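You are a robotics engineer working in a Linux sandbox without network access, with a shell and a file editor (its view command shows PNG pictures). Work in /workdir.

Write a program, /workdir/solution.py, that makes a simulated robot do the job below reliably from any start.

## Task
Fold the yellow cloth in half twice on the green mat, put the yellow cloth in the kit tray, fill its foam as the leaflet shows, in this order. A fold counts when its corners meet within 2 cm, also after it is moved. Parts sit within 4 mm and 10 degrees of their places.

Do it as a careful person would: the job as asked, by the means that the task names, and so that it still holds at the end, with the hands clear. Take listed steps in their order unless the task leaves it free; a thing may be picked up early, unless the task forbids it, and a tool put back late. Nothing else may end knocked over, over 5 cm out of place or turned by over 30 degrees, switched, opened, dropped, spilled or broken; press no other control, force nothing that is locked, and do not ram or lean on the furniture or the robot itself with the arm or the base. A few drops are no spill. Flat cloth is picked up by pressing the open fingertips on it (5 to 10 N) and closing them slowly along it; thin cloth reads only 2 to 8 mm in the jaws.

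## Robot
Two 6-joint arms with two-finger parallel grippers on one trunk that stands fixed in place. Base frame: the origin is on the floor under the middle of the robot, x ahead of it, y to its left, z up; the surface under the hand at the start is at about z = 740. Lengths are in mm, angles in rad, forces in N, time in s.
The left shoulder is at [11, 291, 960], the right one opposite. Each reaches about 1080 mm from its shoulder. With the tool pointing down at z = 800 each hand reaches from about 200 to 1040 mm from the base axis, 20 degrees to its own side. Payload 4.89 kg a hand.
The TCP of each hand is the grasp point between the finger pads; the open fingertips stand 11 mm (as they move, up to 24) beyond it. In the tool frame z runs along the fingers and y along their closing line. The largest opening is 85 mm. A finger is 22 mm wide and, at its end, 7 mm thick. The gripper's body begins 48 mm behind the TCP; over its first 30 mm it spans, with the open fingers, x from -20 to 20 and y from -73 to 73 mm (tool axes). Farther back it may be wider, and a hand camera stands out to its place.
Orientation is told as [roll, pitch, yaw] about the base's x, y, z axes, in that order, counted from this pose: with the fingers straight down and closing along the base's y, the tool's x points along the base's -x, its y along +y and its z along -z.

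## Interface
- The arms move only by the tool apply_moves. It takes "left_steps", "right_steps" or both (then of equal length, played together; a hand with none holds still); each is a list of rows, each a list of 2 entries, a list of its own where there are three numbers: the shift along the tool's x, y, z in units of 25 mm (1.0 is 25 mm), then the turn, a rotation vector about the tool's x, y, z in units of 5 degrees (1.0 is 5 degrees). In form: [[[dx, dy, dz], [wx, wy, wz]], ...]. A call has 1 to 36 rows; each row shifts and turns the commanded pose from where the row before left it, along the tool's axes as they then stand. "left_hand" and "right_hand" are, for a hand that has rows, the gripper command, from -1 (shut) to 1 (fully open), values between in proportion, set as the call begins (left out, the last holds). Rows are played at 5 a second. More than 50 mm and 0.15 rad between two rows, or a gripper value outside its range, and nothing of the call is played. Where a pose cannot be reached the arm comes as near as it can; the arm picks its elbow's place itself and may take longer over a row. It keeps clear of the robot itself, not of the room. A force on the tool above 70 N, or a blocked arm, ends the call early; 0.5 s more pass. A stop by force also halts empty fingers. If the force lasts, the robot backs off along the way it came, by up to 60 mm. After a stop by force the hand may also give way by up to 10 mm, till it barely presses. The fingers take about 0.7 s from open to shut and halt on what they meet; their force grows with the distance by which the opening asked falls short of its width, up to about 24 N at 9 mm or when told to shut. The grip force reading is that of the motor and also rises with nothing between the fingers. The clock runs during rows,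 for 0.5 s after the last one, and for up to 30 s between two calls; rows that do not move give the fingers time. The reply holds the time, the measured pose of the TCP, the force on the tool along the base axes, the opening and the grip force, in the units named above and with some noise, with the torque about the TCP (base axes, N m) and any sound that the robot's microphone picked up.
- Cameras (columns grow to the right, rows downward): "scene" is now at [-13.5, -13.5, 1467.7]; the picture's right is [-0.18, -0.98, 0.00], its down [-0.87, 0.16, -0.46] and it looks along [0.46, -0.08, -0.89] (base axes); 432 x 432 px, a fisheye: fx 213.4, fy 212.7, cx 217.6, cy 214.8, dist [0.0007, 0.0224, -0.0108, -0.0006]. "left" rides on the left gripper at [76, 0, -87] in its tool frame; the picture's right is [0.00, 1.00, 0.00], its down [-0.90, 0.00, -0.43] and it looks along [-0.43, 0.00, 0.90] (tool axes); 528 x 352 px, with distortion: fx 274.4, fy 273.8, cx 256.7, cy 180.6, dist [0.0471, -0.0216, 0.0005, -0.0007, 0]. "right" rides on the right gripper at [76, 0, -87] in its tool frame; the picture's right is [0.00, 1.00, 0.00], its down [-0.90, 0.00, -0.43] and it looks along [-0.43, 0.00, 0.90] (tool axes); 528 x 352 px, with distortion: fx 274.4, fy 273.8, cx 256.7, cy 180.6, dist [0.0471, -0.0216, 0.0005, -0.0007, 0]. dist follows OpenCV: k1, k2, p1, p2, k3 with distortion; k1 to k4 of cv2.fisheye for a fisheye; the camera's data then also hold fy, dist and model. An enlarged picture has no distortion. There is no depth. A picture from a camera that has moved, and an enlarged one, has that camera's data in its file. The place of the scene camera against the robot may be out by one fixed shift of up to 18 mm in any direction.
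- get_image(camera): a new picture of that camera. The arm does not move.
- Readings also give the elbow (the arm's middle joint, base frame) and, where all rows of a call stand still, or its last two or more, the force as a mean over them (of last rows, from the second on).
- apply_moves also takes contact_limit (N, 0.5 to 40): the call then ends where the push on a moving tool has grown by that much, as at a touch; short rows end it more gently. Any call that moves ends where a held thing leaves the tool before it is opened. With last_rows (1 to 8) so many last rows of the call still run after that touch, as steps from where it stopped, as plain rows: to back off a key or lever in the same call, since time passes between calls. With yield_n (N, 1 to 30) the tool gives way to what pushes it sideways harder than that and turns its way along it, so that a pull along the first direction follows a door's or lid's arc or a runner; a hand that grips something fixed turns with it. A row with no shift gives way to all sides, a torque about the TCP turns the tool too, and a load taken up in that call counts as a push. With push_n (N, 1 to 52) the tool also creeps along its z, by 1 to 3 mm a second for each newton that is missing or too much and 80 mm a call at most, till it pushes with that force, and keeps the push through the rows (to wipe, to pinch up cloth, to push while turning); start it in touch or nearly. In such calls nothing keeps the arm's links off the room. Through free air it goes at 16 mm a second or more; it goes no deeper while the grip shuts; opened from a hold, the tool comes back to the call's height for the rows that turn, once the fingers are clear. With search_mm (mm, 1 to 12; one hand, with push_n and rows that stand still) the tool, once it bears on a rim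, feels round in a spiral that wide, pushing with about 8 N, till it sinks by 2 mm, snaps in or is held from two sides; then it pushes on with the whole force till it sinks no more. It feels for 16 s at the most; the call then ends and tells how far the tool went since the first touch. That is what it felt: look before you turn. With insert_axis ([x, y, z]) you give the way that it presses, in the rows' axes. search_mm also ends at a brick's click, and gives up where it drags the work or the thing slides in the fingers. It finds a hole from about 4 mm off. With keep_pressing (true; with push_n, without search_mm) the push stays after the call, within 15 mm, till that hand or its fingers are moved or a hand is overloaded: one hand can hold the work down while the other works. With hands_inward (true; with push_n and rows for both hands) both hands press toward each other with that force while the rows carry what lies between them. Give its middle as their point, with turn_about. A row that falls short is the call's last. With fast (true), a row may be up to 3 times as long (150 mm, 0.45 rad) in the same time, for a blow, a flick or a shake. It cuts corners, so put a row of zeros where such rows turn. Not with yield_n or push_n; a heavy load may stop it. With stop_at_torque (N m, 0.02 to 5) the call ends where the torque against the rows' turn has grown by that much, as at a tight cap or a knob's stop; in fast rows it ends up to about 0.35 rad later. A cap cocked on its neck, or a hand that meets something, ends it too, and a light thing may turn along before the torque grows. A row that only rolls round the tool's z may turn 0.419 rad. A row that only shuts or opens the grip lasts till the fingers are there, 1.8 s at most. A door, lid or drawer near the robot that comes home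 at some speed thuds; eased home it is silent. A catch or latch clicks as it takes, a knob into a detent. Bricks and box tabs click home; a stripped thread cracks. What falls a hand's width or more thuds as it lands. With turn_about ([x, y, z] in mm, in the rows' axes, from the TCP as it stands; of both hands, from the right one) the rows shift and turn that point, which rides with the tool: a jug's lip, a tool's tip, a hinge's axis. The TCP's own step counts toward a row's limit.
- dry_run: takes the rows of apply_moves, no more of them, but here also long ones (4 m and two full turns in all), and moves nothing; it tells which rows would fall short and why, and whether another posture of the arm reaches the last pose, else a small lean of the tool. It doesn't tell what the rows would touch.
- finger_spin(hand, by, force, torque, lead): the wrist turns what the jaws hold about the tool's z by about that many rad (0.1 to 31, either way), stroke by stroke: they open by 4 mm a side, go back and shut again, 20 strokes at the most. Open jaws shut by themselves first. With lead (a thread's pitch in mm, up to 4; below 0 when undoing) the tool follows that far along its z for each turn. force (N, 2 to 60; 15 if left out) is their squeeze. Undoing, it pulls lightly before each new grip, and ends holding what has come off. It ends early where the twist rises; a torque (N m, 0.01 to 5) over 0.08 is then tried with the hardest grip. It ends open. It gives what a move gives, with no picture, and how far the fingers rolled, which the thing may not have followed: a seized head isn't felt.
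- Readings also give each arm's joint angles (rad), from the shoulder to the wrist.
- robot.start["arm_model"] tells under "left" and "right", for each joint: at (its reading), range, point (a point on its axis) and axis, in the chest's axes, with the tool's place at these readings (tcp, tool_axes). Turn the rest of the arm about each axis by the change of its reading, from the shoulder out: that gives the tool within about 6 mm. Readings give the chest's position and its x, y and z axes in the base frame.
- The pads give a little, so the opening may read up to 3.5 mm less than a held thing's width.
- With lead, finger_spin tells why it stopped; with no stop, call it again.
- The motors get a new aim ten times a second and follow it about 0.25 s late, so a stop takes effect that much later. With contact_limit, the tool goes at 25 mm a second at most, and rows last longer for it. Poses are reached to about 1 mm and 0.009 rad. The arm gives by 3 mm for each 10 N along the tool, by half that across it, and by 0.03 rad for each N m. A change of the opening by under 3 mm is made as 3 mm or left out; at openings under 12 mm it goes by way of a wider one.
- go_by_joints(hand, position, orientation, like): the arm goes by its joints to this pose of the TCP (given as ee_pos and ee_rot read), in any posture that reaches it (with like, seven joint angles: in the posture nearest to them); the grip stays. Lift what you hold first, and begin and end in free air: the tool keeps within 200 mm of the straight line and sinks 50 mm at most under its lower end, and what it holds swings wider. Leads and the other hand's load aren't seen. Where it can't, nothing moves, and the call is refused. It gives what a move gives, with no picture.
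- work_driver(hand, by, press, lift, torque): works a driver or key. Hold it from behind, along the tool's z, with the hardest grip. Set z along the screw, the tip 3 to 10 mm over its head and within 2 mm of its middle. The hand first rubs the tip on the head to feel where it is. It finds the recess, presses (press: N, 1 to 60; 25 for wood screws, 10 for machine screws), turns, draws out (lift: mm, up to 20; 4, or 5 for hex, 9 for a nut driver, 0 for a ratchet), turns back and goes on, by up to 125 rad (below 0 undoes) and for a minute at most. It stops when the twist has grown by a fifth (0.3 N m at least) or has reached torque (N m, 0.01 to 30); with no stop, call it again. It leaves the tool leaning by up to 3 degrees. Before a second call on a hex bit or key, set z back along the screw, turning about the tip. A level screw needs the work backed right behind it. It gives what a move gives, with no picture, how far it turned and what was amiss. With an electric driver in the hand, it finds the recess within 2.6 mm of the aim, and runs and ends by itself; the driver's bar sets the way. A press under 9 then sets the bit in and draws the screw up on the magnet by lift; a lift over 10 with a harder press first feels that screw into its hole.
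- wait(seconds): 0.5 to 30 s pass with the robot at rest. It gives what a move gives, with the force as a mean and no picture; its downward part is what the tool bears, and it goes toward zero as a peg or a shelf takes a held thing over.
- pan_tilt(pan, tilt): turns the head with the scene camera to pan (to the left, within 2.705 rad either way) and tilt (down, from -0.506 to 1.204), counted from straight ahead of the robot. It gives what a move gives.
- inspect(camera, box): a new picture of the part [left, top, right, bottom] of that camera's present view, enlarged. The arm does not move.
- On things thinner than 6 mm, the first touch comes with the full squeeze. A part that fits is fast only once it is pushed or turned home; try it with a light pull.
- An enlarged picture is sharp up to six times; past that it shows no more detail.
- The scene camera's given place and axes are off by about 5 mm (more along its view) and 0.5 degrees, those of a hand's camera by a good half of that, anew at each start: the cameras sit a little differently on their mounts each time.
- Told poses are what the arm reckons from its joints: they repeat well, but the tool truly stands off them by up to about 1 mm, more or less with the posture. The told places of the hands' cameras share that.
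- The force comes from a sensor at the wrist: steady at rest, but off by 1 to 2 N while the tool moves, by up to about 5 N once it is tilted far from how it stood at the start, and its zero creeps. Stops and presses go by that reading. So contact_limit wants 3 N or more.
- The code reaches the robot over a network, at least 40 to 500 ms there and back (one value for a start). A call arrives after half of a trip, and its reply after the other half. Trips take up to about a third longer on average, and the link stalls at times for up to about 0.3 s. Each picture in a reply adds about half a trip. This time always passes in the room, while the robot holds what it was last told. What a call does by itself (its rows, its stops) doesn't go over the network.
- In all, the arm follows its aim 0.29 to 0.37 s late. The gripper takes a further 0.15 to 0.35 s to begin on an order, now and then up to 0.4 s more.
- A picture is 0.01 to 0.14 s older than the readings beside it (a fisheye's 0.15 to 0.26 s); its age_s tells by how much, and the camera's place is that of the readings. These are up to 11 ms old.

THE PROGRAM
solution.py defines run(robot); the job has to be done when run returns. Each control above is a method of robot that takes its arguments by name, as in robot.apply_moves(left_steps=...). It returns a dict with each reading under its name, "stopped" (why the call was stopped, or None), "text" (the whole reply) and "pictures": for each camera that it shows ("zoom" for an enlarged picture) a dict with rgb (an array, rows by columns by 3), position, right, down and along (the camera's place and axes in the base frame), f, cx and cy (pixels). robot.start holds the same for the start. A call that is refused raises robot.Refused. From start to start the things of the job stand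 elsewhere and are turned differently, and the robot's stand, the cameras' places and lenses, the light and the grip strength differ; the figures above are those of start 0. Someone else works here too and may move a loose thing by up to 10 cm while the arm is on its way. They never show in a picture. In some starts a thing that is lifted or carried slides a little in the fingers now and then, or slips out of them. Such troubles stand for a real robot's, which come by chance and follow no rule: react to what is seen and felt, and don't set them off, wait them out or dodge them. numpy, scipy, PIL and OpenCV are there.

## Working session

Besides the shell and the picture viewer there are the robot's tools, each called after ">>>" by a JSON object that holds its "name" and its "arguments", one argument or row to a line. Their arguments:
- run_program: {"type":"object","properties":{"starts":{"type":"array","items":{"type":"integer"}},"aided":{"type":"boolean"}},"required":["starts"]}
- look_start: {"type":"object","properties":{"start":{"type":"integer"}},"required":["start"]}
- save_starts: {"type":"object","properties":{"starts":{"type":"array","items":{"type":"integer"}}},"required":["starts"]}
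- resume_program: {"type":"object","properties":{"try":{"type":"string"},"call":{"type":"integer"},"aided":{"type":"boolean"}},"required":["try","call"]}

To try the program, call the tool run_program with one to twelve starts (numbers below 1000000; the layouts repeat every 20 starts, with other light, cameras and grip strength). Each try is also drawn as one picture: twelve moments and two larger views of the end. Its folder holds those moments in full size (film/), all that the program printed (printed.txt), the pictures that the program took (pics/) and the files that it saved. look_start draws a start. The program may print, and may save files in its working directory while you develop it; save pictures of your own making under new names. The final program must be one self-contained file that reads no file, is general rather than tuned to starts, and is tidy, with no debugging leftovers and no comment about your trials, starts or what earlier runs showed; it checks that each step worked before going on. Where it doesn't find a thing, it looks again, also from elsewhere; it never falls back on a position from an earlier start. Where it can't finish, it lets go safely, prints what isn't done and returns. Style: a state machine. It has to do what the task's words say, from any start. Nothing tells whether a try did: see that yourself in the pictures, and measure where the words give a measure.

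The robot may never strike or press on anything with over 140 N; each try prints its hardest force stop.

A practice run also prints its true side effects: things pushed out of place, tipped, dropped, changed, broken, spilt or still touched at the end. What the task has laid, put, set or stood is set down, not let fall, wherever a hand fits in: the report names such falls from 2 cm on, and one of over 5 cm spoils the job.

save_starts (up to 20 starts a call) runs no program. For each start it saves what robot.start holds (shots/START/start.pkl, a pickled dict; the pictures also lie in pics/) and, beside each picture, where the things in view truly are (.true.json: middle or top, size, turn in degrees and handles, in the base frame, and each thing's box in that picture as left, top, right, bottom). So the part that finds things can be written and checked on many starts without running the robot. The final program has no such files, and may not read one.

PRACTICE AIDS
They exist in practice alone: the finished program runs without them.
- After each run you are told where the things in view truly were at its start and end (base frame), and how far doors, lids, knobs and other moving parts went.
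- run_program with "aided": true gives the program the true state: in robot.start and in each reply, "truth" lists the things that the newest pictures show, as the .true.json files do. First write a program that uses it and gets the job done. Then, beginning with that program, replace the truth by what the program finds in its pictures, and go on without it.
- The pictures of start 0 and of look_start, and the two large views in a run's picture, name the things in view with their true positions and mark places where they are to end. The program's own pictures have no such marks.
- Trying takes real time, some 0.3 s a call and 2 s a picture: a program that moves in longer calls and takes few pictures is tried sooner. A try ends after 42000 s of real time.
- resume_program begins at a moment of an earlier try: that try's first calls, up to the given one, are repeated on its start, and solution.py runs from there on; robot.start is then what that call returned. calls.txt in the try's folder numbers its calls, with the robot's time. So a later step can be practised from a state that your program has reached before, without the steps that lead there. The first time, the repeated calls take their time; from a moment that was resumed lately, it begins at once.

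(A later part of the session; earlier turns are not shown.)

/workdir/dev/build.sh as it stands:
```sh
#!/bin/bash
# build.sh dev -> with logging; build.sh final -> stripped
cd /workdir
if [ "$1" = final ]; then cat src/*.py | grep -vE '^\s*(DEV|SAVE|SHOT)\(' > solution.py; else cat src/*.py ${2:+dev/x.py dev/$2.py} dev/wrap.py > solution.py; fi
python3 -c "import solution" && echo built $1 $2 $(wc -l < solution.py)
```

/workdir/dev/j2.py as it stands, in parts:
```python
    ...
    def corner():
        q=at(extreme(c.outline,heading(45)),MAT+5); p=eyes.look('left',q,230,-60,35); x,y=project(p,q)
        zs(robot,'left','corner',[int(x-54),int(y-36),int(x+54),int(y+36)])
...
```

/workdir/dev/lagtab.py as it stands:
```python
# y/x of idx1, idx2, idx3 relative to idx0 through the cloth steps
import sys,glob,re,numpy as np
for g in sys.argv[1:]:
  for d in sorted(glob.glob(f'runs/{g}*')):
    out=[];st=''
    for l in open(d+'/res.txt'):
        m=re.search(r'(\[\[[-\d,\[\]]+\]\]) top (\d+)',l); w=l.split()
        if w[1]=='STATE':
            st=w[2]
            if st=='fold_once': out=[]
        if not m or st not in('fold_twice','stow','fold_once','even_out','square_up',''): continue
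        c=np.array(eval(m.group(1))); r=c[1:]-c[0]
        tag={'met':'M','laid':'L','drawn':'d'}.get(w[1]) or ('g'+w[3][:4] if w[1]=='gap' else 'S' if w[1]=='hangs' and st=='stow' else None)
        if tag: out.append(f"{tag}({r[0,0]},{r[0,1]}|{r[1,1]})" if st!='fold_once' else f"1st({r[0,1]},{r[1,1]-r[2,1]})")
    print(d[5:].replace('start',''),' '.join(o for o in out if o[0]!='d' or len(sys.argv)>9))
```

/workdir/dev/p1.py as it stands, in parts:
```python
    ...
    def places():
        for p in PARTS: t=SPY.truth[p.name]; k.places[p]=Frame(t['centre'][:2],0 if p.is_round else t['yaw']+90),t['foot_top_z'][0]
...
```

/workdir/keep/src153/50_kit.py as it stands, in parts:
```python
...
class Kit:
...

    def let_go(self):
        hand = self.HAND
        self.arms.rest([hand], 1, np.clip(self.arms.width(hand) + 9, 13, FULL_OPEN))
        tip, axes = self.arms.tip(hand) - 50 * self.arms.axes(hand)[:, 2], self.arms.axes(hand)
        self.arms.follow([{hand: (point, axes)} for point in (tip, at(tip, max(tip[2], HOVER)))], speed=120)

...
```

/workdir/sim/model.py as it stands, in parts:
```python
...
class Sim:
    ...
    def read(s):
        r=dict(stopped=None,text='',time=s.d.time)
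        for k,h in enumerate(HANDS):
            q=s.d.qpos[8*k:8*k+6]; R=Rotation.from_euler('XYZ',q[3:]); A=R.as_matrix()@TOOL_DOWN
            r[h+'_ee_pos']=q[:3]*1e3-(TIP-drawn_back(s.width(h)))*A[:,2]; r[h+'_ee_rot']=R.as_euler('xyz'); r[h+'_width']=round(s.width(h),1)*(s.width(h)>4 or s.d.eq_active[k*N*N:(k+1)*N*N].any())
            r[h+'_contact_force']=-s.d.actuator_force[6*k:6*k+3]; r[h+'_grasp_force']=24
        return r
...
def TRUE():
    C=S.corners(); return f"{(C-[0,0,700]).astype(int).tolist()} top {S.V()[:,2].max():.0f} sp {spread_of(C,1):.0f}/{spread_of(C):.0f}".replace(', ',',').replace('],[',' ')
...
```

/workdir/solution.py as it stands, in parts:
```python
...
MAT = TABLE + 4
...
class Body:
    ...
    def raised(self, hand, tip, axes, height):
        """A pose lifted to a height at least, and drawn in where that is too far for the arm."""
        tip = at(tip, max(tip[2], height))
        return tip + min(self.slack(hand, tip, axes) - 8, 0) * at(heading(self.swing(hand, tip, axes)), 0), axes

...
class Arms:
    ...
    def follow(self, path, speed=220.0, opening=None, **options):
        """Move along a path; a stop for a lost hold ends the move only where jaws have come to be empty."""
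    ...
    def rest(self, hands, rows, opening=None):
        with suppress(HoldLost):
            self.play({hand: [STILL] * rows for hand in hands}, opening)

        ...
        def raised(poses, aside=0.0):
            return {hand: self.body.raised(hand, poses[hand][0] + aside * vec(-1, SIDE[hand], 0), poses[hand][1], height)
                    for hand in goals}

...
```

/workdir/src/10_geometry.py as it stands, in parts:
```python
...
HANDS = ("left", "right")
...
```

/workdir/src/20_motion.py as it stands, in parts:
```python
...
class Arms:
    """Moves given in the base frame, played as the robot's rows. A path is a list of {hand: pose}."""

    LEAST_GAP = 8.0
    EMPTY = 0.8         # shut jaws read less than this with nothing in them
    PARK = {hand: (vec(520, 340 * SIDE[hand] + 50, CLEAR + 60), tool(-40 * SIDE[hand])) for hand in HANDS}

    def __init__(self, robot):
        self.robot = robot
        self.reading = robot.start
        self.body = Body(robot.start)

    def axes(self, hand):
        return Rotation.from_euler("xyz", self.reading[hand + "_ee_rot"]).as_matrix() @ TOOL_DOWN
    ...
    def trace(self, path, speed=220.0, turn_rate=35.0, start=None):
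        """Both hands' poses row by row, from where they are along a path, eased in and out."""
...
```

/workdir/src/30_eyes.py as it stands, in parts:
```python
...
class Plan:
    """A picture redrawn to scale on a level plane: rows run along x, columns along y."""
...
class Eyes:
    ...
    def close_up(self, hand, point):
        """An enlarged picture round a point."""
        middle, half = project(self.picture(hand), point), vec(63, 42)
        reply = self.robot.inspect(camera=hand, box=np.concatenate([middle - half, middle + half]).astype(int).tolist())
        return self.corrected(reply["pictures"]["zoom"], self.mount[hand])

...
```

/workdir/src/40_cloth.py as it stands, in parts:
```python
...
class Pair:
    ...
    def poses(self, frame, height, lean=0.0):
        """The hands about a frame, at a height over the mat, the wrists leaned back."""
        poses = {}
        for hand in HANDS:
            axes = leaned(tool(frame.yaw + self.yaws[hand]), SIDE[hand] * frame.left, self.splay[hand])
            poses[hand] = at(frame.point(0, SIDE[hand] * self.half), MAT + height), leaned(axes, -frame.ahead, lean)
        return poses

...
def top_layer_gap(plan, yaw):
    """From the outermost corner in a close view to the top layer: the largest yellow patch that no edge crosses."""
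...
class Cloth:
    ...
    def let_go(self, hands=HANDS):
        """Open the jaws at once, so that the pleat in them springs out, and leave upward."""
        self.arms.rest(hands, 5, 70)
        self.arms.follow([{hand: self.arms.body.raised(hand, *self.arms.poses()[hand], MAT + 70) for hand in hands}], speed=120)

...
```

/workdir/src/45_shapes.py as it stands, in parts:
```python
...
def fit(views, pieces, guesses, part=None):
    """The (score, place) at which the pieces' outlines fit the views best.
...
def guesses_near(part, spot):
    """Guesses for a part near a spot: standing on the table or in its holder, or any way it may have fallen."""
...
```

```bash
cd /workdir && sed -n 1010,1485p solution.py
```

```text
    if size[0] == size[1]:
        section = [size[0] / 2 * heading(angle) for angle in range(0, 360, 15)]
    else:
        section = [(x * size[0] / 2, y * size[1] / 2) for x, y in product((1, -1), repeat=2)]
    return np.array([at(point, z) for point in section for z in levels])


class Part(namedtuple("Part", "name size hue depth grip seat hole")):
    """size: thickness, width, height; hue, depth: of its colour against the table's;
    grip: how far down the fingertips take it; seat, hole: its hole's place in the tray, and size."""

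    @property
    def is_round(self):
        return self.size[0] == self.size[1]

    @property
    def is_thin(self):
        return self.size[0] < 5

    @property
    def neck(self):
        """How far above its middle the fingertips take it."""
        return self.size[2] / 2 - self.grip

    def holds(self, width, pitch):
        """The tool's axes, in the part's own, for grasps across a width."""
        return [tool(turn, pitch) for turn in range(0, 360, 15 if self.is_round else 90) if self.size[turn % 180 == 0] == width]

    @property
    def pieces(self):
        """Convex pieces whose outlines show in a picture, each with whether it has the part's colour."""
        top = self.size[2] / 2
        if not self.is_round:
            return [(prism(self.size, -top, top), True)]
        cap, shoulder = 0.8 * vec(*self.size), 0.53 * top
        return [(prism(self.size, -top, shoulder), True), (prism(cap, shoulder, top), False)]

    def balls(self, place):
        thickness, width, height = self.size
        spots = product(np.linspace(-1, 1, int(width / max(thickness, 10))) * (width - thickness) / 2,
                        np.linspace(-1, 1, 9) * (height / 2 - thickness / 4))
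        return np.array([[*(place.centre + place.axes @ vec(0, y, z)), thickness / 2] for y, z in spots])


# In the leaflet's order.
PARTS = (Part("blue spray bottle", (32, 32, 98), 141, 0.35, 42, (122.4, 62.6), (35, 35)),
         Part("red primer bottle", (22, 22, 68), 0, 0.20, 30, (122.4, 0.5), (25, 25)),
         Part("green wax tube", (27, 27, 80), -133, 0.22, 36, (122.4, -60.0), (31, 31)),
         Part("pocket squeegee", (2, 58, 90), -56, 0.70, 26, (72.0, 49.3), (7, 63)),
         Part("felt block", (18, 50, 60), -75, 0.08, 18, (72.4, -48.5), (23, 55)))


def chroma(rgb):
    r, g, b = np.log(np.array(channels(rgb)) + 8)
    return np.stack([r - g, b - g], -1)


class View:
    """A picture made ready for fitting shapes to it."""

    def __init__(self, picture, white):
        self.picture = picture
        self.chroma = chroma(picture["rgb"]) - np.float32(white)
        grey = cv2.GaussianBlur(np.log(picture["rgb"].mean(2, np.float32) + 20), (0, 0), 0.8)
        dx, dy = slopes(np.dstack([grey, 1.5 * self.chroma]))
        edges = np.dstack([(dx * dx - dy * dy).sum(2), (2 * dx * dy).sum(2)])   # by doubled angle
        strength = np.sqrt(np.linalg.norm(edges, axis=2, keepdims=True)) + 1e-6
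        self.edges = edges / strength / (strength + 0.03)

    def tint(self, part):
        """How much each pixel has a part's colour, from 0 to 1."""
        along, across = (self.chroma @ np.float32(heading(part.hue + turn)) for turn in (0, 90))
        depth = np.interp(along / part.depth, (0.3, 1, 3, 5), (0, 1, 1, 0))
        return np.float32(depth * np.clip(2 - np.abs(across) / (0.015 + 0.17 * np.abs(along)), 0, 1))

    def blobs(self, part, points):
        """How much more the part's colour shows at some points than round them, and which of them are in sight."""
        tint = self.tint(part)
        size = self.picture["f"] * part.size[1] / norm(points.mean((0, 1)) - self.picture["position"])
        inner, outer = (cv2.GaussianBlur(tint, (0, 0), size * share) for share in (0.2, 0.7))
        values, seen = sample(dict(self.picture, rgb=inner - outer), points)
        return np.sqrt(np.maximum(values, 0)) * seen, seen

    def field(self, part, blur):
        tint = self.tint(part) if part else np.zeros_like(self.edges[..., 0])
        return cv2.GaussianBlur(np.dstack([self.edges, *slopes(tint)]), (0, 0), blur)

    def support(self, field, pieces, centres, axes):
        """How well the picture bears out the pieces' outlines at each of some nearly equal places."""
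        points, weights = [], []
        for corners, coloured in pieces:
            pixels = project(self.picture, centres[0] + corners @ axes[0].T)
            hull = cv2.convexHull(np.float32(pixels), returnPoints=False).ravel()
            for a, b in zip(hull, np.roll(hull, -1)):
                length, (x, y) = norm(pixels[b] - pixels[a]), left_of(unit(pixels[b] - pixels[a]))
                count = int(length / 5) + 1
                points.append(np.linspace(corners[a], corners[b], 2 * count + 1)[1::2])
                weights += [length / count * vec(x * x - y * y, 2 * x * y, coloured * x, coloured * y, 1)] * count
        placed = centres[:, None] + np.concatenate(points) @ axes.transpose(0, 2, 1)
        values, seen = sample(dict(self.picture, rgb=field), placed)
        weights = np.array(weights)
        return ((values * weights[:, :4]).sum(2) * seen).sum(1) / weights[:, 4].sum()


def fit(views, pieces, guesses, part=None):
    """The (score, place) at which the pieces' outlines fit the views best.

    A guess is a place with how far it may be off: along the base's axes, and about its own.
    """
    random = np.random.default_rng(0)
    results = [(0.0, *guess) for guess in guesses]
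    for blur, shares, kept in ((2.5, (1, 0.6, 0.4), 4), (1.2, (0.3, 0.2, 0.12), 2), (0.6, (0.08, 0.05, 0.03), 1)):
        fields = [view.field(part, blur) for view in views]
        for share, index in product(shares, range(len(results))):
            _, place, doubt = results[index]
            steps = np.insert(random.uniform(-share, share, (250, 6)) * doubt, 0, 0, axis=0)
            centres, axes = place.centre + steps[:, :3], place.axes @ turned(*steps[:, 3:])
            scores = np.mean([view.support(field, pieces, centres, axes) for view, field in zip(views, fields)], 0)
            results[index] = scores.max(), Place(centres[scores.argmax()], axes[scores.argmax()]), doubt
        results = sorted(results, key=lambda result: -result[0])[:kept]
    return results[0][:2]


def likely_spots(views, part, centre, half, count):
    """The points round a centre at which the views agree most on the part's colour."""
    line = np.arange(-half, half, 4.0)
    grid = np.stack(np.meshgrid(centre[0] + line, centre[1] + line, TABLE + np.arange(2, 80, 7), indexing="ij"), -1)
    values, seen = np.sum([view.blobs(part, grid.reshape(len(line), -1, 3)) for view in views], 0)
    volume = ((values / np.maximum(seen, 2.5)) ** 2).reshape(grid.shape[:3])
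    plan = volume.max(2) + volume.mean(2)
    spots = []
    for _ in range(count):
        cell = np.unravel_index(plan.argmax(), plan.shape)
        spots.append(grid[cell][volume[cell].argmax()])
        plan[np.linalg.norm(grid[..., 0, :2] - spots[-1][:2], axis=2) < 35] = 0
    return spots


def guesses_near(part, spot):
    """Guesses for a part near a spot: standing on the table or in its holder, or any way it may have fallen."""
    height = part.size[2]
    on_table = at(spot, TABLE + 4 * part.is_thin + height / 2)
    spin = 0 if part.is_round else 15
    for yaw in [0] if part.is_round else range(-90, 90, 30):
        yield Place(on_table, turned(0, 0, yaw)), (14, 14, 0, 0, 4 * part.is_thin, spin)
        if not part.is_thin:
            yield Place(on_table + 20 * UP, turned(0, 0, yaw)), (12, 12, 10, 6, 6, spin)
    if spot[2] < FOAM + part.size[1]:
        for yaw in range(0, 360 if part.is_round else 180, 30):
            axes = turned(0, 0, yaw) @ turned(0, 90, 0)
            for along in (0.3 * height, -0.1 * height) if part.is_round else (0,):
                yield Place(spot + along * axes[:, 2], axes), (10, 10, 8, 15, 12, spin)
    if part.is_thin:
        for yaw, (lean, on_side) in product(range(0, 360, 30), ((35, 0), (60, 0), (10, 90), (35, 90), (60, 90))):
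            yield Place(spot, turned(0, 0, yaw) @ turned(0, lean, 0) @ turned(on_side, 0, 0)), (10, 10, 8, 10, 14, 14)


# --------------------------------------------------------------------- kit

Grasp = namedtuple("Grasp", "hand tip axes width")


def cheapest(options):
    """The best of some (cost, choice)."""
    return min(options, key=lambda option: option[0], default=(np.inf, None))


def choose(options, part):
    cost, choice = cheapest(options)
    if cost == np.inf:
        raise StepFailed(f"the hand has no room for the {part.name}")
    return choice


class Kit:
    """The tray, and filling its foam."""

    BAY = -50.0         # the middle of the cloth's bay, from the tray's
    FOAM_BLOCK = 97.0
    HANDS_APART = 19.0  # along a part that both hands hold

    def __init__(self, arms, eyes):
        self.arms, self.eyes = arms, eyes
        self.tray = None
        self.white = None       # the table's colour in the hand's pictures
        self.places = {}        # where each part was last seen
        self.seated = []
        self.tried = []         # the tool's axes in grasps of the present part that came to nothing

    @property
    def bay(self):
        return self.tray.moved(self.BAY)

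    @property
    def aside(self):
        """A spot on the mat beside the foam."""
        return self.tray.point(-40, 260)

    def look(self, point, distance, yaw=0.0, slant=0.0):
        return View(self.eyes.look("right", point, distance, yaw, slant), self.white)

    def find_tray(self, near):
        """Find the tray roughly by its dark bay, and the wall beyond it."""
        bay = self.eyes.survey(tray_dark, 20000, near.origin)
        plan = Plan(self.eyes.look("right", at(bay - (0, 90), TABLE), 430), bay, 500, TABLE, 2.0)
        strip = np.median(chroma(plan.rgb)[200:300], 0)
        self.white = np.median(strip[90:180], 0)
        self.arms.body.wall = plan.origin[1] + plan.step * max(np.flatnonzero(
            np.linalg.norm(strip[:130] - self.white, axis=1) > 0.12), default=0) - 10
        outlines = plan.outlines(tray_dark(plan.rgb) & plan.seen, 20000)
        if not outlines:
            raise StepFailed("the tray is not in sight")
        frame = box(min(outlines, key=lambda outline: norm(centroid(outline) - bay)), near.yaw)[0]
        self.tray = frame.moved(-self.BAY)

    def measure_tray(self):
        """Fit the outlines of the foam and its holes; tells the view."""
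        pieces = [(prism(part.hole, 0) + at(part.seat, 0), False) for part in PARTS if part not in self.seated]
        pieces += [(prism((101, 196), 0) + (self.FOAM_BLOCK, 0, 0), False), (prism((300, 200), 0), False)]
        for distance, shifts, turns in ((250, (-8, 8), (0,)), (400, range(-96, 97, 16), (-10, 0, 10)), (250, (-8, 8), (0,))):
            view = self.look(at(self.tray.point(80, 0), FOAM), distance, 0, 25)
            guesses = [(Place(at(self.tray.point(x, y), FOAM), turned(0, 0, self.tray.yaw + turn)), (8, 8, 0, 0, 0, 4))
                       for x, y, turn in product(shifts, shifts, turns)]
            score, place = fit([view], pieces, guesses)
            if score > 0.3:
                self.tray = Frame(place.centre[:2], bearing(place.axes[:, 0]))
                if len(turns) == 1:
                    return view
        raise StepFailed("the tray's foam is not in sight")

    def seat(self, part):
        return Place(at(self.tray.point(*part.seat), MAT + part.size[2] / 2), turned(0, 0, self.tray.yaw))

    def shows_seated(self, view, part):
        seat = self.seat(part)
        shoulder = seat.centre + seat.axes @ vec(-part.size[0] / 2, 0, 0.22 * part.size[2] if part.is_round else part.size[2] / 2 - 8)
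        return view.blobs(part, shoulder[None, None])[0].item() > 0.25

    def lies(self, part):
        return self.places[part].axes[2, 2] < 0.7

    def lies_flat(self, part):
        """Whether only the very fingertips can take a part, by its edges."""
        return part.is_thin and abs(self.places[part].axes[2, 0]) > 0.9

    def survey(self, parts, shift):
        """Look over the table round the tray from four sides."""
        views = [self.look(at(self.tray.point(ahead, left + shift), TABLE), 420, yaw, 20)
                 for ahead, left, yaw in ((-170, -150, -70), (40, -190, -100), (40, -190, 100), (-170, -150, 70))]
        for part in parts:
            spots = likely_spots(views, part, self.tray.point(-70, -130 + shift), 320, 3)
            score, self.places[part] = fit(views, part.pieces, [guess for spot in spots for guess in guesses_near(part, spot)], part)

    def find(self, part):
        """Look closely at a part where it was last seen, and search for it if it is not there."""
        for shift in (None, 0, 130, 300):
            if shift is not None:
                self.survey([other for other in PARTS if other == part or not (shift or other in self.seated)], shift)
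            if part in self.places:
                aim = self.places[part].centre
                views = [self.look(aim, 240, yaw, 28) for yaw in (-85, 0, 85)]
                spots = likely_spots(views, part, aim, 110, 2)
                score, place = fit(views, part.pieces, [guess for spot in spots for guess in guesses_near(part, spot)], part)
                if score > (0.6 if part.is_thin else 0.41):
                    self.places[part] = place
                    return
        raise StepFailed(f"the {part.name} is not in sight")

    def awkwardness(self, part, grasp, play):
        """How much the hand leans, and crowds the table, the tray, the other parts and the leaflet behind the tray."""
        hand, tip, axes, width = grasp
        if axes[2, 2] > -0.78 or not all(self.arms.can_stand(hand, tip - back * axes[:, 2], axes) for back in (0, 50)):
            return np.inf
        fingers = [[*(tip + axes @ vec(0, side * ((width + play) / 2 + out), -back)), radius]
                   for side in (1, -1) for out, back, radius in ((2, 8, 9), (3, 28, 11), (17, 52, 15))]
        balls = np.concatenate([fingers, self.arms.body.balls(hand, tip, axes)])
        (ahead, left), (z, radius) = self.tray.local(balls[:, :2]).T, balls[:, 2:].T
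        outside = np.maximum(np.abs(ahead) - 150, np.abs(left) - 100)
        in_bay = 95 - np.maximum(np.abs(ahead - self.BAY), np.abs(left))
        from_tray = np.hypot(np.maximum(np.maximum(outside, in_bay), 0), np.maximum(z - FOAM, 0))
        from_leaflet = 0.84 * (165 - ahead) + 0.54 * (z - TABLE)
        rooms = [(gaps - radius).min() for gaps in (z - TABLE + 10, from_tray + 10, from_leaflet)]
        rooms += [room(balls, other.balls(place)) for other, place in self.places.items() if other != part]
        numbers = self.arms.body.numbers(hand, tip, axes)
        lean = norm(numbers[4:])
        return lean + lean ** 2 / 100 + abs(numbers[3]) / 50 + width / 10 + sum(max(0, 20 - gap) ** 2 / 8 for gap in rooms)

    def best_pick(self, part, picks):
        """The least awkward of some grasps of a part where it is, with its awkwardness."""
        return cheapest((self.awkwardness(part, pick, 16) + 30 * sum(norm(pick.axes - tried) < 0.4 for tried in self.tried), pick)
                        for pick in picks)

    def best_put(self, part, width, pitch):
        """The same for the part in its hole."""
        centre, axes = self.seat(part)
        puts = [Grasp("right", centre + part.neck * UP, axes @ hold, width) for hold in part.holds(width, pitch)]
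        return cheapest((self.awkwardness(part, put, 8), put) for put in puts)

    def plan_standing(self, part):
        """The grasp of a standing part, and the same grasp with the part in its hole."""
        centre, axes = self.places[part]
        neck = centre + part.neck * axes[:, 2]
        if part.is_thin and axes[2, 2] > 0.98:      # loose in its holder: the jaws set it upright
            axes = turned(0, 0, bearing(axes[:, 0]))
        plans = []
        for pitch, width in product(range(-35, 36, 5), set(part.size[:1 if part.is_thin else 2])):
            picks = [Grasp("right", neck, axes @ hold, width) for hold in part.holds(width, pitch)]
            costs, grasps = zip(self.best_pick(part, picks), self.best_put(part, width, pitch))
            plans.append((sum(costs), grasps))
        return choose(plans, part)

    def plan_lying(self, part):
        """A grasp across a fallen part in which both fingers get down beside it, and the tool's pitch along it."""
        centre, axes = self.places[part]
        on_side = not part.is_round and abs(axes[2, 1]) > 0.7
        width, height = part.size[:2] if on_side else part.size[1::-1]
        across = unit(np.cross(UP, axes[:, 2])) if part.is_round else axes[:, 1 - on_side]
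        plans = []
        for pitch, roll, turn in product(range(-35, 36, 5), range(-35, 36, 5), (0, 180)):
            tool_axes = tool(bearing(across) + 90 + turn) @ turned(roll, 0, 0) @ turned(0, pitch, 0)
            slope = np.degrees(np.arcsin(tool_axes[:, 2] @ axes[:, 2])) * np.sign(tool_axes[:, 0] @ axes[:, 2])
            if width * norm(np.cross(tool_axes[:, 1], across)) < max(height, 3):
                cost, pick = self.best_pick(part, [Grasp("right", centre, tool_axes, width)])
                plans.append((cost + 3 * part.is_thin * abs(slope), (pick, slope)))
        return choose(plans, part)

    def feel_toward(self, hand, tip):
        """Move the fingertips toward a point, till they touch."""
        self.arms.follow([{hand: (tip, self.arms.axes(hand))}], speed=25, contact_limit=4)

    def take(self, part, grasp):
        """Shut the fingers on a part; tells how far they came to stand off the grasp, in the tool's axes."""
        hand, tip, axes, width = grasp
        opening = width + (9 if self.lies(part) else 16)
        self.tried.append(axes)
        self.arms.travel({hand: (tip - (part.grip + 15) * axes[:, 2], axes)}, opening, HOVER)
        light_touch = {hand: self.arms.force(hand)[2] + 3}
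        self.feel_toward(hand, tip + 8 * self.lies(part) * axes[:, 2])
        if norm(self.arms.tip(hand) - tip) > 11:
            raise StepFailed(f"something is in the way to the {part.name}")
        if self.lies_flat(part):
            for next_opening in (opening, opening, width):
                self.arms.bear(light_touch, opening, next_opening)
        self.arms.rest([hand], 1, 0)
        self.check_hold(part, grasp)
        return axes.T @ (self.arms.tip(hand) - tip) * (1, 0, 1)

    def check_hold(self, part, grasp):
        if not max(grasp.width - 4, self.arms.EMPTY) < self.arms.width(grasp.hand) < grasp.width + 4:
            raise HoldLost(f"the {part.name} is not in the fingers")

    def round_the_bay(self, point):
        ahead, left = self.tray.local(point[:2])
        return [self.tray.point(x, 150 if left > 100 else -150) for x in (ahead, 50)] if ahead < 50 else []

    def way(self, part, pick, put):
        """A path over the other parts from a grasp to above another one, which keeps from over the cloth."""
        height = HOVER + (15 if self.lies(part) else part.size[2] - part.grip)
        corners = [*self.round_the_bay(pick.tip), *reversed(self.round_the_bay(put.tip))]
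        points = [at(point, height) for point in (pick.tip, *corners, put.tip, put.tip)]
        for turn_after in range(len(points) - 1):
            poses = [(point, put.axes if index > turn_after else pick.axes) for index, point in enumerate(points)]
            path = [{pick.hand: pose} for pose in (*poses, (put.tip + 50 * UP, put.axes))]
            if self.arms.can_follow(path, {**self.arms.PARK, pick.hand: (pick.tip, pick.axes)}):
                return path
        raise StepFailed(f"the arm has no room to carry the {part.name}")

    def carry(self, part, pick, put):
        path = self.way(part, pick, put)
        self.arms.shift([pick.hand], 30 * UP, speed=60)
        self.arms.follow(path)
        self.check_hold(part, pick)

    def insert(self, grasp):
        """Lower the held part into its hole, feeling round if it comes down on the rim; tells whether it went in."""
        hand, tip, axes, _ = grasp
        under_rim = tip[2] + FOAM - MAT - 5
        for x, y in ((0, 0), (2.5, 0), (-2.5, 0), (0, 2), (0, -2), (5, 0), (-5, 0), (0, 5), (0, -5), (7.5, 0), (-7.5, 0)):
            goal = tip + x * np.cross(axes[:, 1], UP) + y * axes[:, 1]
            if x or y:
                self.arms.follow([{hand: (at(point, self.arms.tip(hand)[2] + 5), axes)} for point in (self.arms.tip(hand), goal)], speed=30)
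            self.feel_toward(hand, goal - 3 * UP)
            if self.arms.tip(hand)[2] < under_rim:
                return True
            under_rim = max(under_rim, self.arms.tip(hand)[2] - 15)
        return False

    def let_go(self, hand):
        self.arms.rest([hand], 1, np.clip(self.arms.width(hand) + 9, 13, FULL_OPEN))
        tip, axes = self.arms.tip(hand) - 50 * self.arms.axes(hand)[:, 2], self.arms.axes(hand)
        self.arms.follow([{hand: (point, axes)} for point in (tip, at(tip, max(tip[2], HOVER)))], speed=120)

    def deliver(self, part, pick, put):
        """Take the held part to its hole; one that does not go in is put back."""
        self.carry(part, pick, put)
        if not self.insert(put):
            self.carry(part, put, pick)
            self.insert(pick)

    def move_standing(self, part):
        pick, put = self.plan_standing(part)
        self.way(part, pick, put)
        try:
            off = self.take(part, pick)
            self.deliver(part, *(grasp._replace(tip=grasp.tip + grasp.axes @ off) for grasp in (pick, put)))
        finally:
            self.let_go("right")

    def lay_on_mat(self, part):
        """Bring a fallen part to where both hands reach it."""
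        pick, pitch = self.plan_lying(part)
        put = pick._replace(tip=at(self.aside, MAT), axes=tool(90 * np.sign(-pick.axes[1, 0]), pitch))
        self.way(part, pick, put)
        try:
            self.take(part, pick)
            self.carry(part, pick, put)
            self.feel_toward("right", put.tip - 6 * UP)
            self.places[part] = self.places[part]._replace(centre=put.tip)
        finally:
            self.let_go("right")

    def turn_up(self, part):
        """The left hand lifts a lying part and offers its top to the right hand."""
        centre, axes = self.places[part]
        to_top = axes[:, 2] if part.is_round else -np.sign(axes[1, 2]) * axes[:, 2]
        pick = Grasp("left", centre + (part.neck - self.HANDS_APART) * to_top, tool(bearing(to_top)), part.size[1])
        middle, giving, taking = at(self.aside, HOVER), tool(-90, -45), leaned(tool(), heading(-90), 45)
        self.arms.travel(self.arms.PARK)
        try:
            off = self.take(part, pick)
            self.arms.shift(["left"], 40 * UP, speed=60)
            self.arms.follow([{"left": (middle + giving @ off, giving)}])
            self.check_hold(part, pick)
            self.places[part] = self.places[part]._replace(axes=np.eye(3))
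            try:
                self.take(part, Grasp("right", middle - self.HANDS_APART * taking[:, 2], taking, part.size[0]))
            except StepFailed:
                self.let_go("right")
                self.arms.travel({**self.arms.PARK, "left": (pick.tip + 40 * UP, pick.axes)})
                self.feel_toward("left", pick.tip - 8 * UP)
                raise
        finally:
            self.let_go("left")

    def move_lying(self, part):
        put = choose([self.best_put(part, part.size[0], 0)], part)
        self.turn_up(part)
        try:
            self.arms.travel({"left": self.arms.PARK["left"]})
            self.deliver(part, put._replace(tip=at(self.aside, put.tip[2])), put)
        finally:
            self.let_go("right")

    def put_in(self, part):
        self.measure_tray()
        self.find(part)
        if self.lies(part):
            self.lay_on_mat(part)
            self.measure_tray()
            self.find(part)
        if self.lies(part):
            self.move_lying(part)
        else:
            self.move_standing(part)
        if not self.shows_seated(self.measure_tray(), part):
            raise StepFailed(f"the {part.name} is not in its hole")
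        self.places[part] = self.seat(part)
        self.seated.append(part)
        self.tried.clear()


# ----------------------------------------------------------- state machine

State = namedtuple("State", "next on_failure visits result")

# Each state is a method of Job. It fails by raising, and may name another next state.
```

```bash
cd /workdir && ls runs/176_start20 | grep -v '^[op][0-9]' | head -20; grep -n "gap = top_layer_gap" -A3 src/40_cloth.py; grep -n "score, self.places" -A2 src/50_kit.py; grep -n "turn_rate" src/*.py dev/*.py | head; grep -n "let_go" src/40_cloth.py; cat dev/gaps.py
```

```text
calls.txt
film
film.png
log.txt
pics
printed.txt
res.txt
solution.py
369:        gap = top_layer_gap(Plan(self.eyes.close_up(self.hand, middle), middle, 42, middle[2], 0.2), corner.yaw)
370-        DEV("  gap seen", gap, TRUE())
371-        return gap
372-
98:            score, self.places[part] = fit(views, part.pieces, [guess for spot in spots for guess in guesses_near(part, spot)], part)
99-            DEV("survey", part.name, round(score, 2), self.places[part].centre)
100-
src/20_motion.py:109:    def trace(self, path, speed=220.0, turn_rate=35.0, start=None):
src/20_motion.py:117:                           np.linalg.norm(legs[..., 3:], axis=2) / turn_rate).max(1) + 1e-4
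dev/old_core.py:88:    def rows(self, paths, speed, turn_rate):
dev/old_core.py:99:        spans = np.max([[max(norm(b[0] - a[0]) / speed, np.degrees(norm(turn)) / turn_rate, 1e-4)
dev/old_core.py:134:    def follow(self, paths, speed=230.0, turn_rate=41.0, opening=None, **options):
dev/old_core.py:135:        return self.play(self.rows(paths, speed, turn_rate), opening, **options)
167:    def let_go(self, hands=HANDS):
185:        self.let_go()
# corner gaps at the end of aided runs: max of all pairs (3D), fold pairs
import sys,glob,re,numpy as np
for g in sys.argv[1:]:
  for d in sorted(glob.glob(f'runs/{g}*')):
    C=[l for l in open(d+'/log.txt') if l.startswith('     C ')]
    if not C: continue
    c=np.array(eval(C[-1].split()[1])); n=lambda i,j,k=3:round(float(np.linalg.norm((c[i]-c[j])[:k])))
    print(d[5:],'all3d',max(n(i,j) for i in range(4) for j in range(4)),'all2d',max(n(i,j,2) for i in range(4) for j in range(4)),'fold1',n(0,3),n(1,2),'fold2',n(0,1),n(2,3),'rel',(c[1:]-c[0]).tolist())
```

```bash
cd /workdir && for s in 23 24 26 27 39; do echo "== $s"; cat runs/176_start$s/printed.txt | cut -c1-160 | head -8; grep -c "STATE shake_out" runs/176_start$s/log.txt; done; python3 dev/lagtab.py 176 | cut -c1-170 | head -70
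```

```text
== 23
The kit is packed.
3
== 24
The kit is packed.
5
== 26
The kit is packed.
3
== 27
shake_out: stopped in row 12 (right hand): the held thing left the tool; the commanded pose is now the measured one
The kit is packed.
3
== 39
The kit is packed.
3
176_20 1st(-292,-289) M(-4,-40|-45) L(-1,-8|-10) g20.0(1,-10|-12) g5.9(3,-4|1) S(12,3|13) g2.2(1,-5|7) g5.5(1,1|7)
176_21 1st(-287,-290) M(-1,-7|0) L(-3,-3|0) g10.2(2,-7|-1) g4.2(3,-1|2) S(21,9|13) g8.9(1,2|10) g6.0(-2,7|9)
176_23 1st(-292,-292) M(-1,-24|-48) L(0,-14|-14) g16.1(0,-17|-17) g5.2(1,-2|-1) S(5,0|9) g11.2(2,-6|8) g7.4(1,-1|8)
176_24 1st(-295,-294) M(1,-29|-72) L(2,-8|-4) g10.1(2,-10|-4) g4.7(4,-4|3) S(23,2|16) g11.8(4,-5|9) g7.9(4,0|9)
176_26 1st(-286,-288) M(-3,-14|-52) L(-9,-11|-19) g14.0(-3,-15|-15) g5.4(1,-6|-5) S(15,6|13) g12.4(-1,0|8) g9.9(-5,4|8)
176_27 1st(-8,-4) M(5,-4|-6) L(2,-6|3) g4.2(3,-6|2) g0.80(3,-6|5) S(-10,-15|5) g1.1(3,-11|2) g1.0(3,-11|2)
176_28 1st(-293,-294) M(5,-25|-7) L(2,-7|1) g9.4(0,-5|2) g1.6(1,1|4) S(14,9|15) g8.3(0,3|10) g3.2(1,7|11)
176_31 1st(-289,-284) M(-6,-17|-52) L(-5,-13|-11) g18.8(0,-13|-10) g9.9(1,-7|-1) S(14,4|9) g12.8(0,-6|6) g10.2(-3,1|7)
176_34 1st(-288,-286) M(-3,-27|-31) L(-2,-10|-1) g13.0(-1,-11|0) g4.8(-2,-1|4) S(19,7|14) g8.2(-1,-2|9) g4.8(-1,1|9)
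176_37 1st(-292,-296) M(-1,-26|-34) L(-2,-9|-2) g11.4(-3,-8|-2) g6.6(-2,-2|1) S(14,3|11) g10.4(0,-3|9) g7.3(-1,1|9)
176_38 1st(-290,-286) M(-8,-30|-7) L(-5,-4|0) g9.3(0,-6|-2) g3.8(1,-2|3) S(10,5|10) g6.5(2,-1|4) g3.1(1,2|4)
176_39 1st(-291,-283) M(-5,-25|-21) L(-3,-12|1) g11.7(10,-16|-1) g6.0(9,-10|2) S(9,7|18) g1.3(6,-2|7) g1.4(14,-3|8)
```

```bash
cd /workdir && python3 - <<'EOF'
import re
def sub(f,a,b):
    s=open(f).read(); assert s.count(a)==1,(f,a,s.count(a)); open(f,'w').write(s.replace(a,b))
sub('src/40_cloth.py','''        gap = top_layer_gap(Plan(self.eyes.close_up(self.hand, middle), middle, 42, middle[2], 0.2), corner.yaw)
        DEV("  gap seen", gap, TRUE())
        return gap
''','''        plan = Plan(self.eyes.close_up(self.hand, middle), middle, 42, middle[2], 0.2)
        DEV("  gap seen", top_layer_gap(plan, corner.yaw), TRUE())
        return top_layer_gap(plan, corner.yaw)
''')
sub('src/50_kit.py','''            score, self.places[part] = fit(views, part.pieces, [guess for spot in spots for guess in guesses_near(part, spot)], part)
            DEV("survey", part.name, round(score, 2), self.places[part].centre)
''','''            self.places[part] = locate(views, part, spots)[1]
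            DEV("survey", part.name, self.places[part].centre)
''')
sub('src/50_kit.py','''score, place = fit(views, part.pieces, [guess for spot in spots for guess in guesses_near(part, spot)], part)''','''score, place = locate(views, part, spots)''')
sub('src/20_motion.py','def trace(self, path, speed=220.0, turn_rate=35.0, start=None):','def trace(self, path, speed=220.0, start=None):')
sub('src/20_motion.py','axis=2) / turn_rate).max(1)','axis=2) / self.TURN_RATE).max(1)')
sub('src/20_motion.py','    LEAST_GAP = 8.0\n','    LEAST_GAP = 8.0\n    TURN_RATE = 35.0\n')
sub('src/40_cloth.py','''    def let_go(self, hands=HANDS):''','''    def let_go(self):''')
EOF
sed -n 165,172p src/40_cloth.py; tail -8 src/45_shapes.py
```

```text
        raise StepFailed("the fingers did not catch the cloth")

    def let_go(self):
        """Open the jaws at once, so that the pleat in them springs out, and leave upward."""
        self.arms.rest(hands, 5, 70)
        self.arms.follow([{hand: self.arms.body.raised(hand, *self.arms.poses()[hand], MAT + 70) for hand in hands}], speed=120)

    def set_down(self):
            axes = turned(0, 0, yaw) @ turned(0, 90, 0)
            for along in (0.3 * height, -0.1 * height) if part.is_round else (0,):
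                yield Place(spot + along * axes[:, 2], axes), (10, 10, 8, 15, 12, spin)
    if part.is_thin:
        for yaw, (lean, on_side) in product(range(0, 360, 30), ((35, 0), (60, 0), (10, 90), (35, 90), (60, 90))):
            yield Place(spot, turned(0, 0, yaw) @ turned(0, lean, 0) @ turned(on_side, 0, 0)), (10, 10, 8, 10, 14, 14)
```

```bash
cd /workdir && python3 - <<'EOF'
def sub(f,a,b):
    s=open(f).read(); assert s.count(a)==1,(f,a,s.count(a)); open(f,'w').write(s.replace(a,b))
sub('src/40_cloth.py','''        self.arms.rest(hands, 5, 70)
        self.arms.follow([{hand: self.arms.body.raised(hand, *self.arms.poses()[hand], MAT + 70) for hand in hands}], speed=120)''','''        self.arms.rest(HANDS, 5, 70)
        self.arms.follow([{hand: self.arms.body.raised(hand, *self.arms.poses()[hand], MAT + 70) for hand in HANDS}], speed=120)''')
sub('src/45_shapes.py','''(10, 10, 8, 10, 14, 14)

''','''(10, 10, 8, 10, 14, 14)


def locate(views, part, spots):
    """The (score, place) of a part that is near one of some spots."""
    return fit(views, part.pieces, [guess for spot in spots for guess in guesses_near(part, spot)], part)

''')
EOF
bash dev/build.sh final && python3 dev/unused.py; grep -n "self.trace(" solution.py; grep -n "def locate" -B4 -A8 solution.py
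```

```text
built final 1597
unused def release 1524
unused def fill 1553
unused def check 1558
leftover? 759 if not self.lies_open(8):
leftover? 763 def lies_open(self, blunt=15):
leftover? 1529 if self.cloth.lies_open():
longest 144
288:        trace = self.trace(path, speed)
332:        trace = self.trace(path, start=start)
1164-        for yaw, (lean, on_side) in product(range(0, 360, 30), ((35, 0), (60, 0), (10, 90), (35, 90), (60, 90))):
1165-            yield Place(spot, turned(0, 0, yaw) @ turned(0, lean, 0) @ turned(on_side, 0, 0)), (10, 10, 8, 10, 14, 14)
1166-
1167-
1168:def locate(views, part, spots):
1169-    """The (score, place) of a part that is near one of some spots."""
1170-    return fit(views, part.pieces, [guess for spot in spots for guess in guesses_near(part, spot)], part)
1171-
1172-
1173-# --------------------------------------------------------------------- kit
1174-
1175-Grasp = namedtuple("Grasp", "hand tip axes width")
1176-
```

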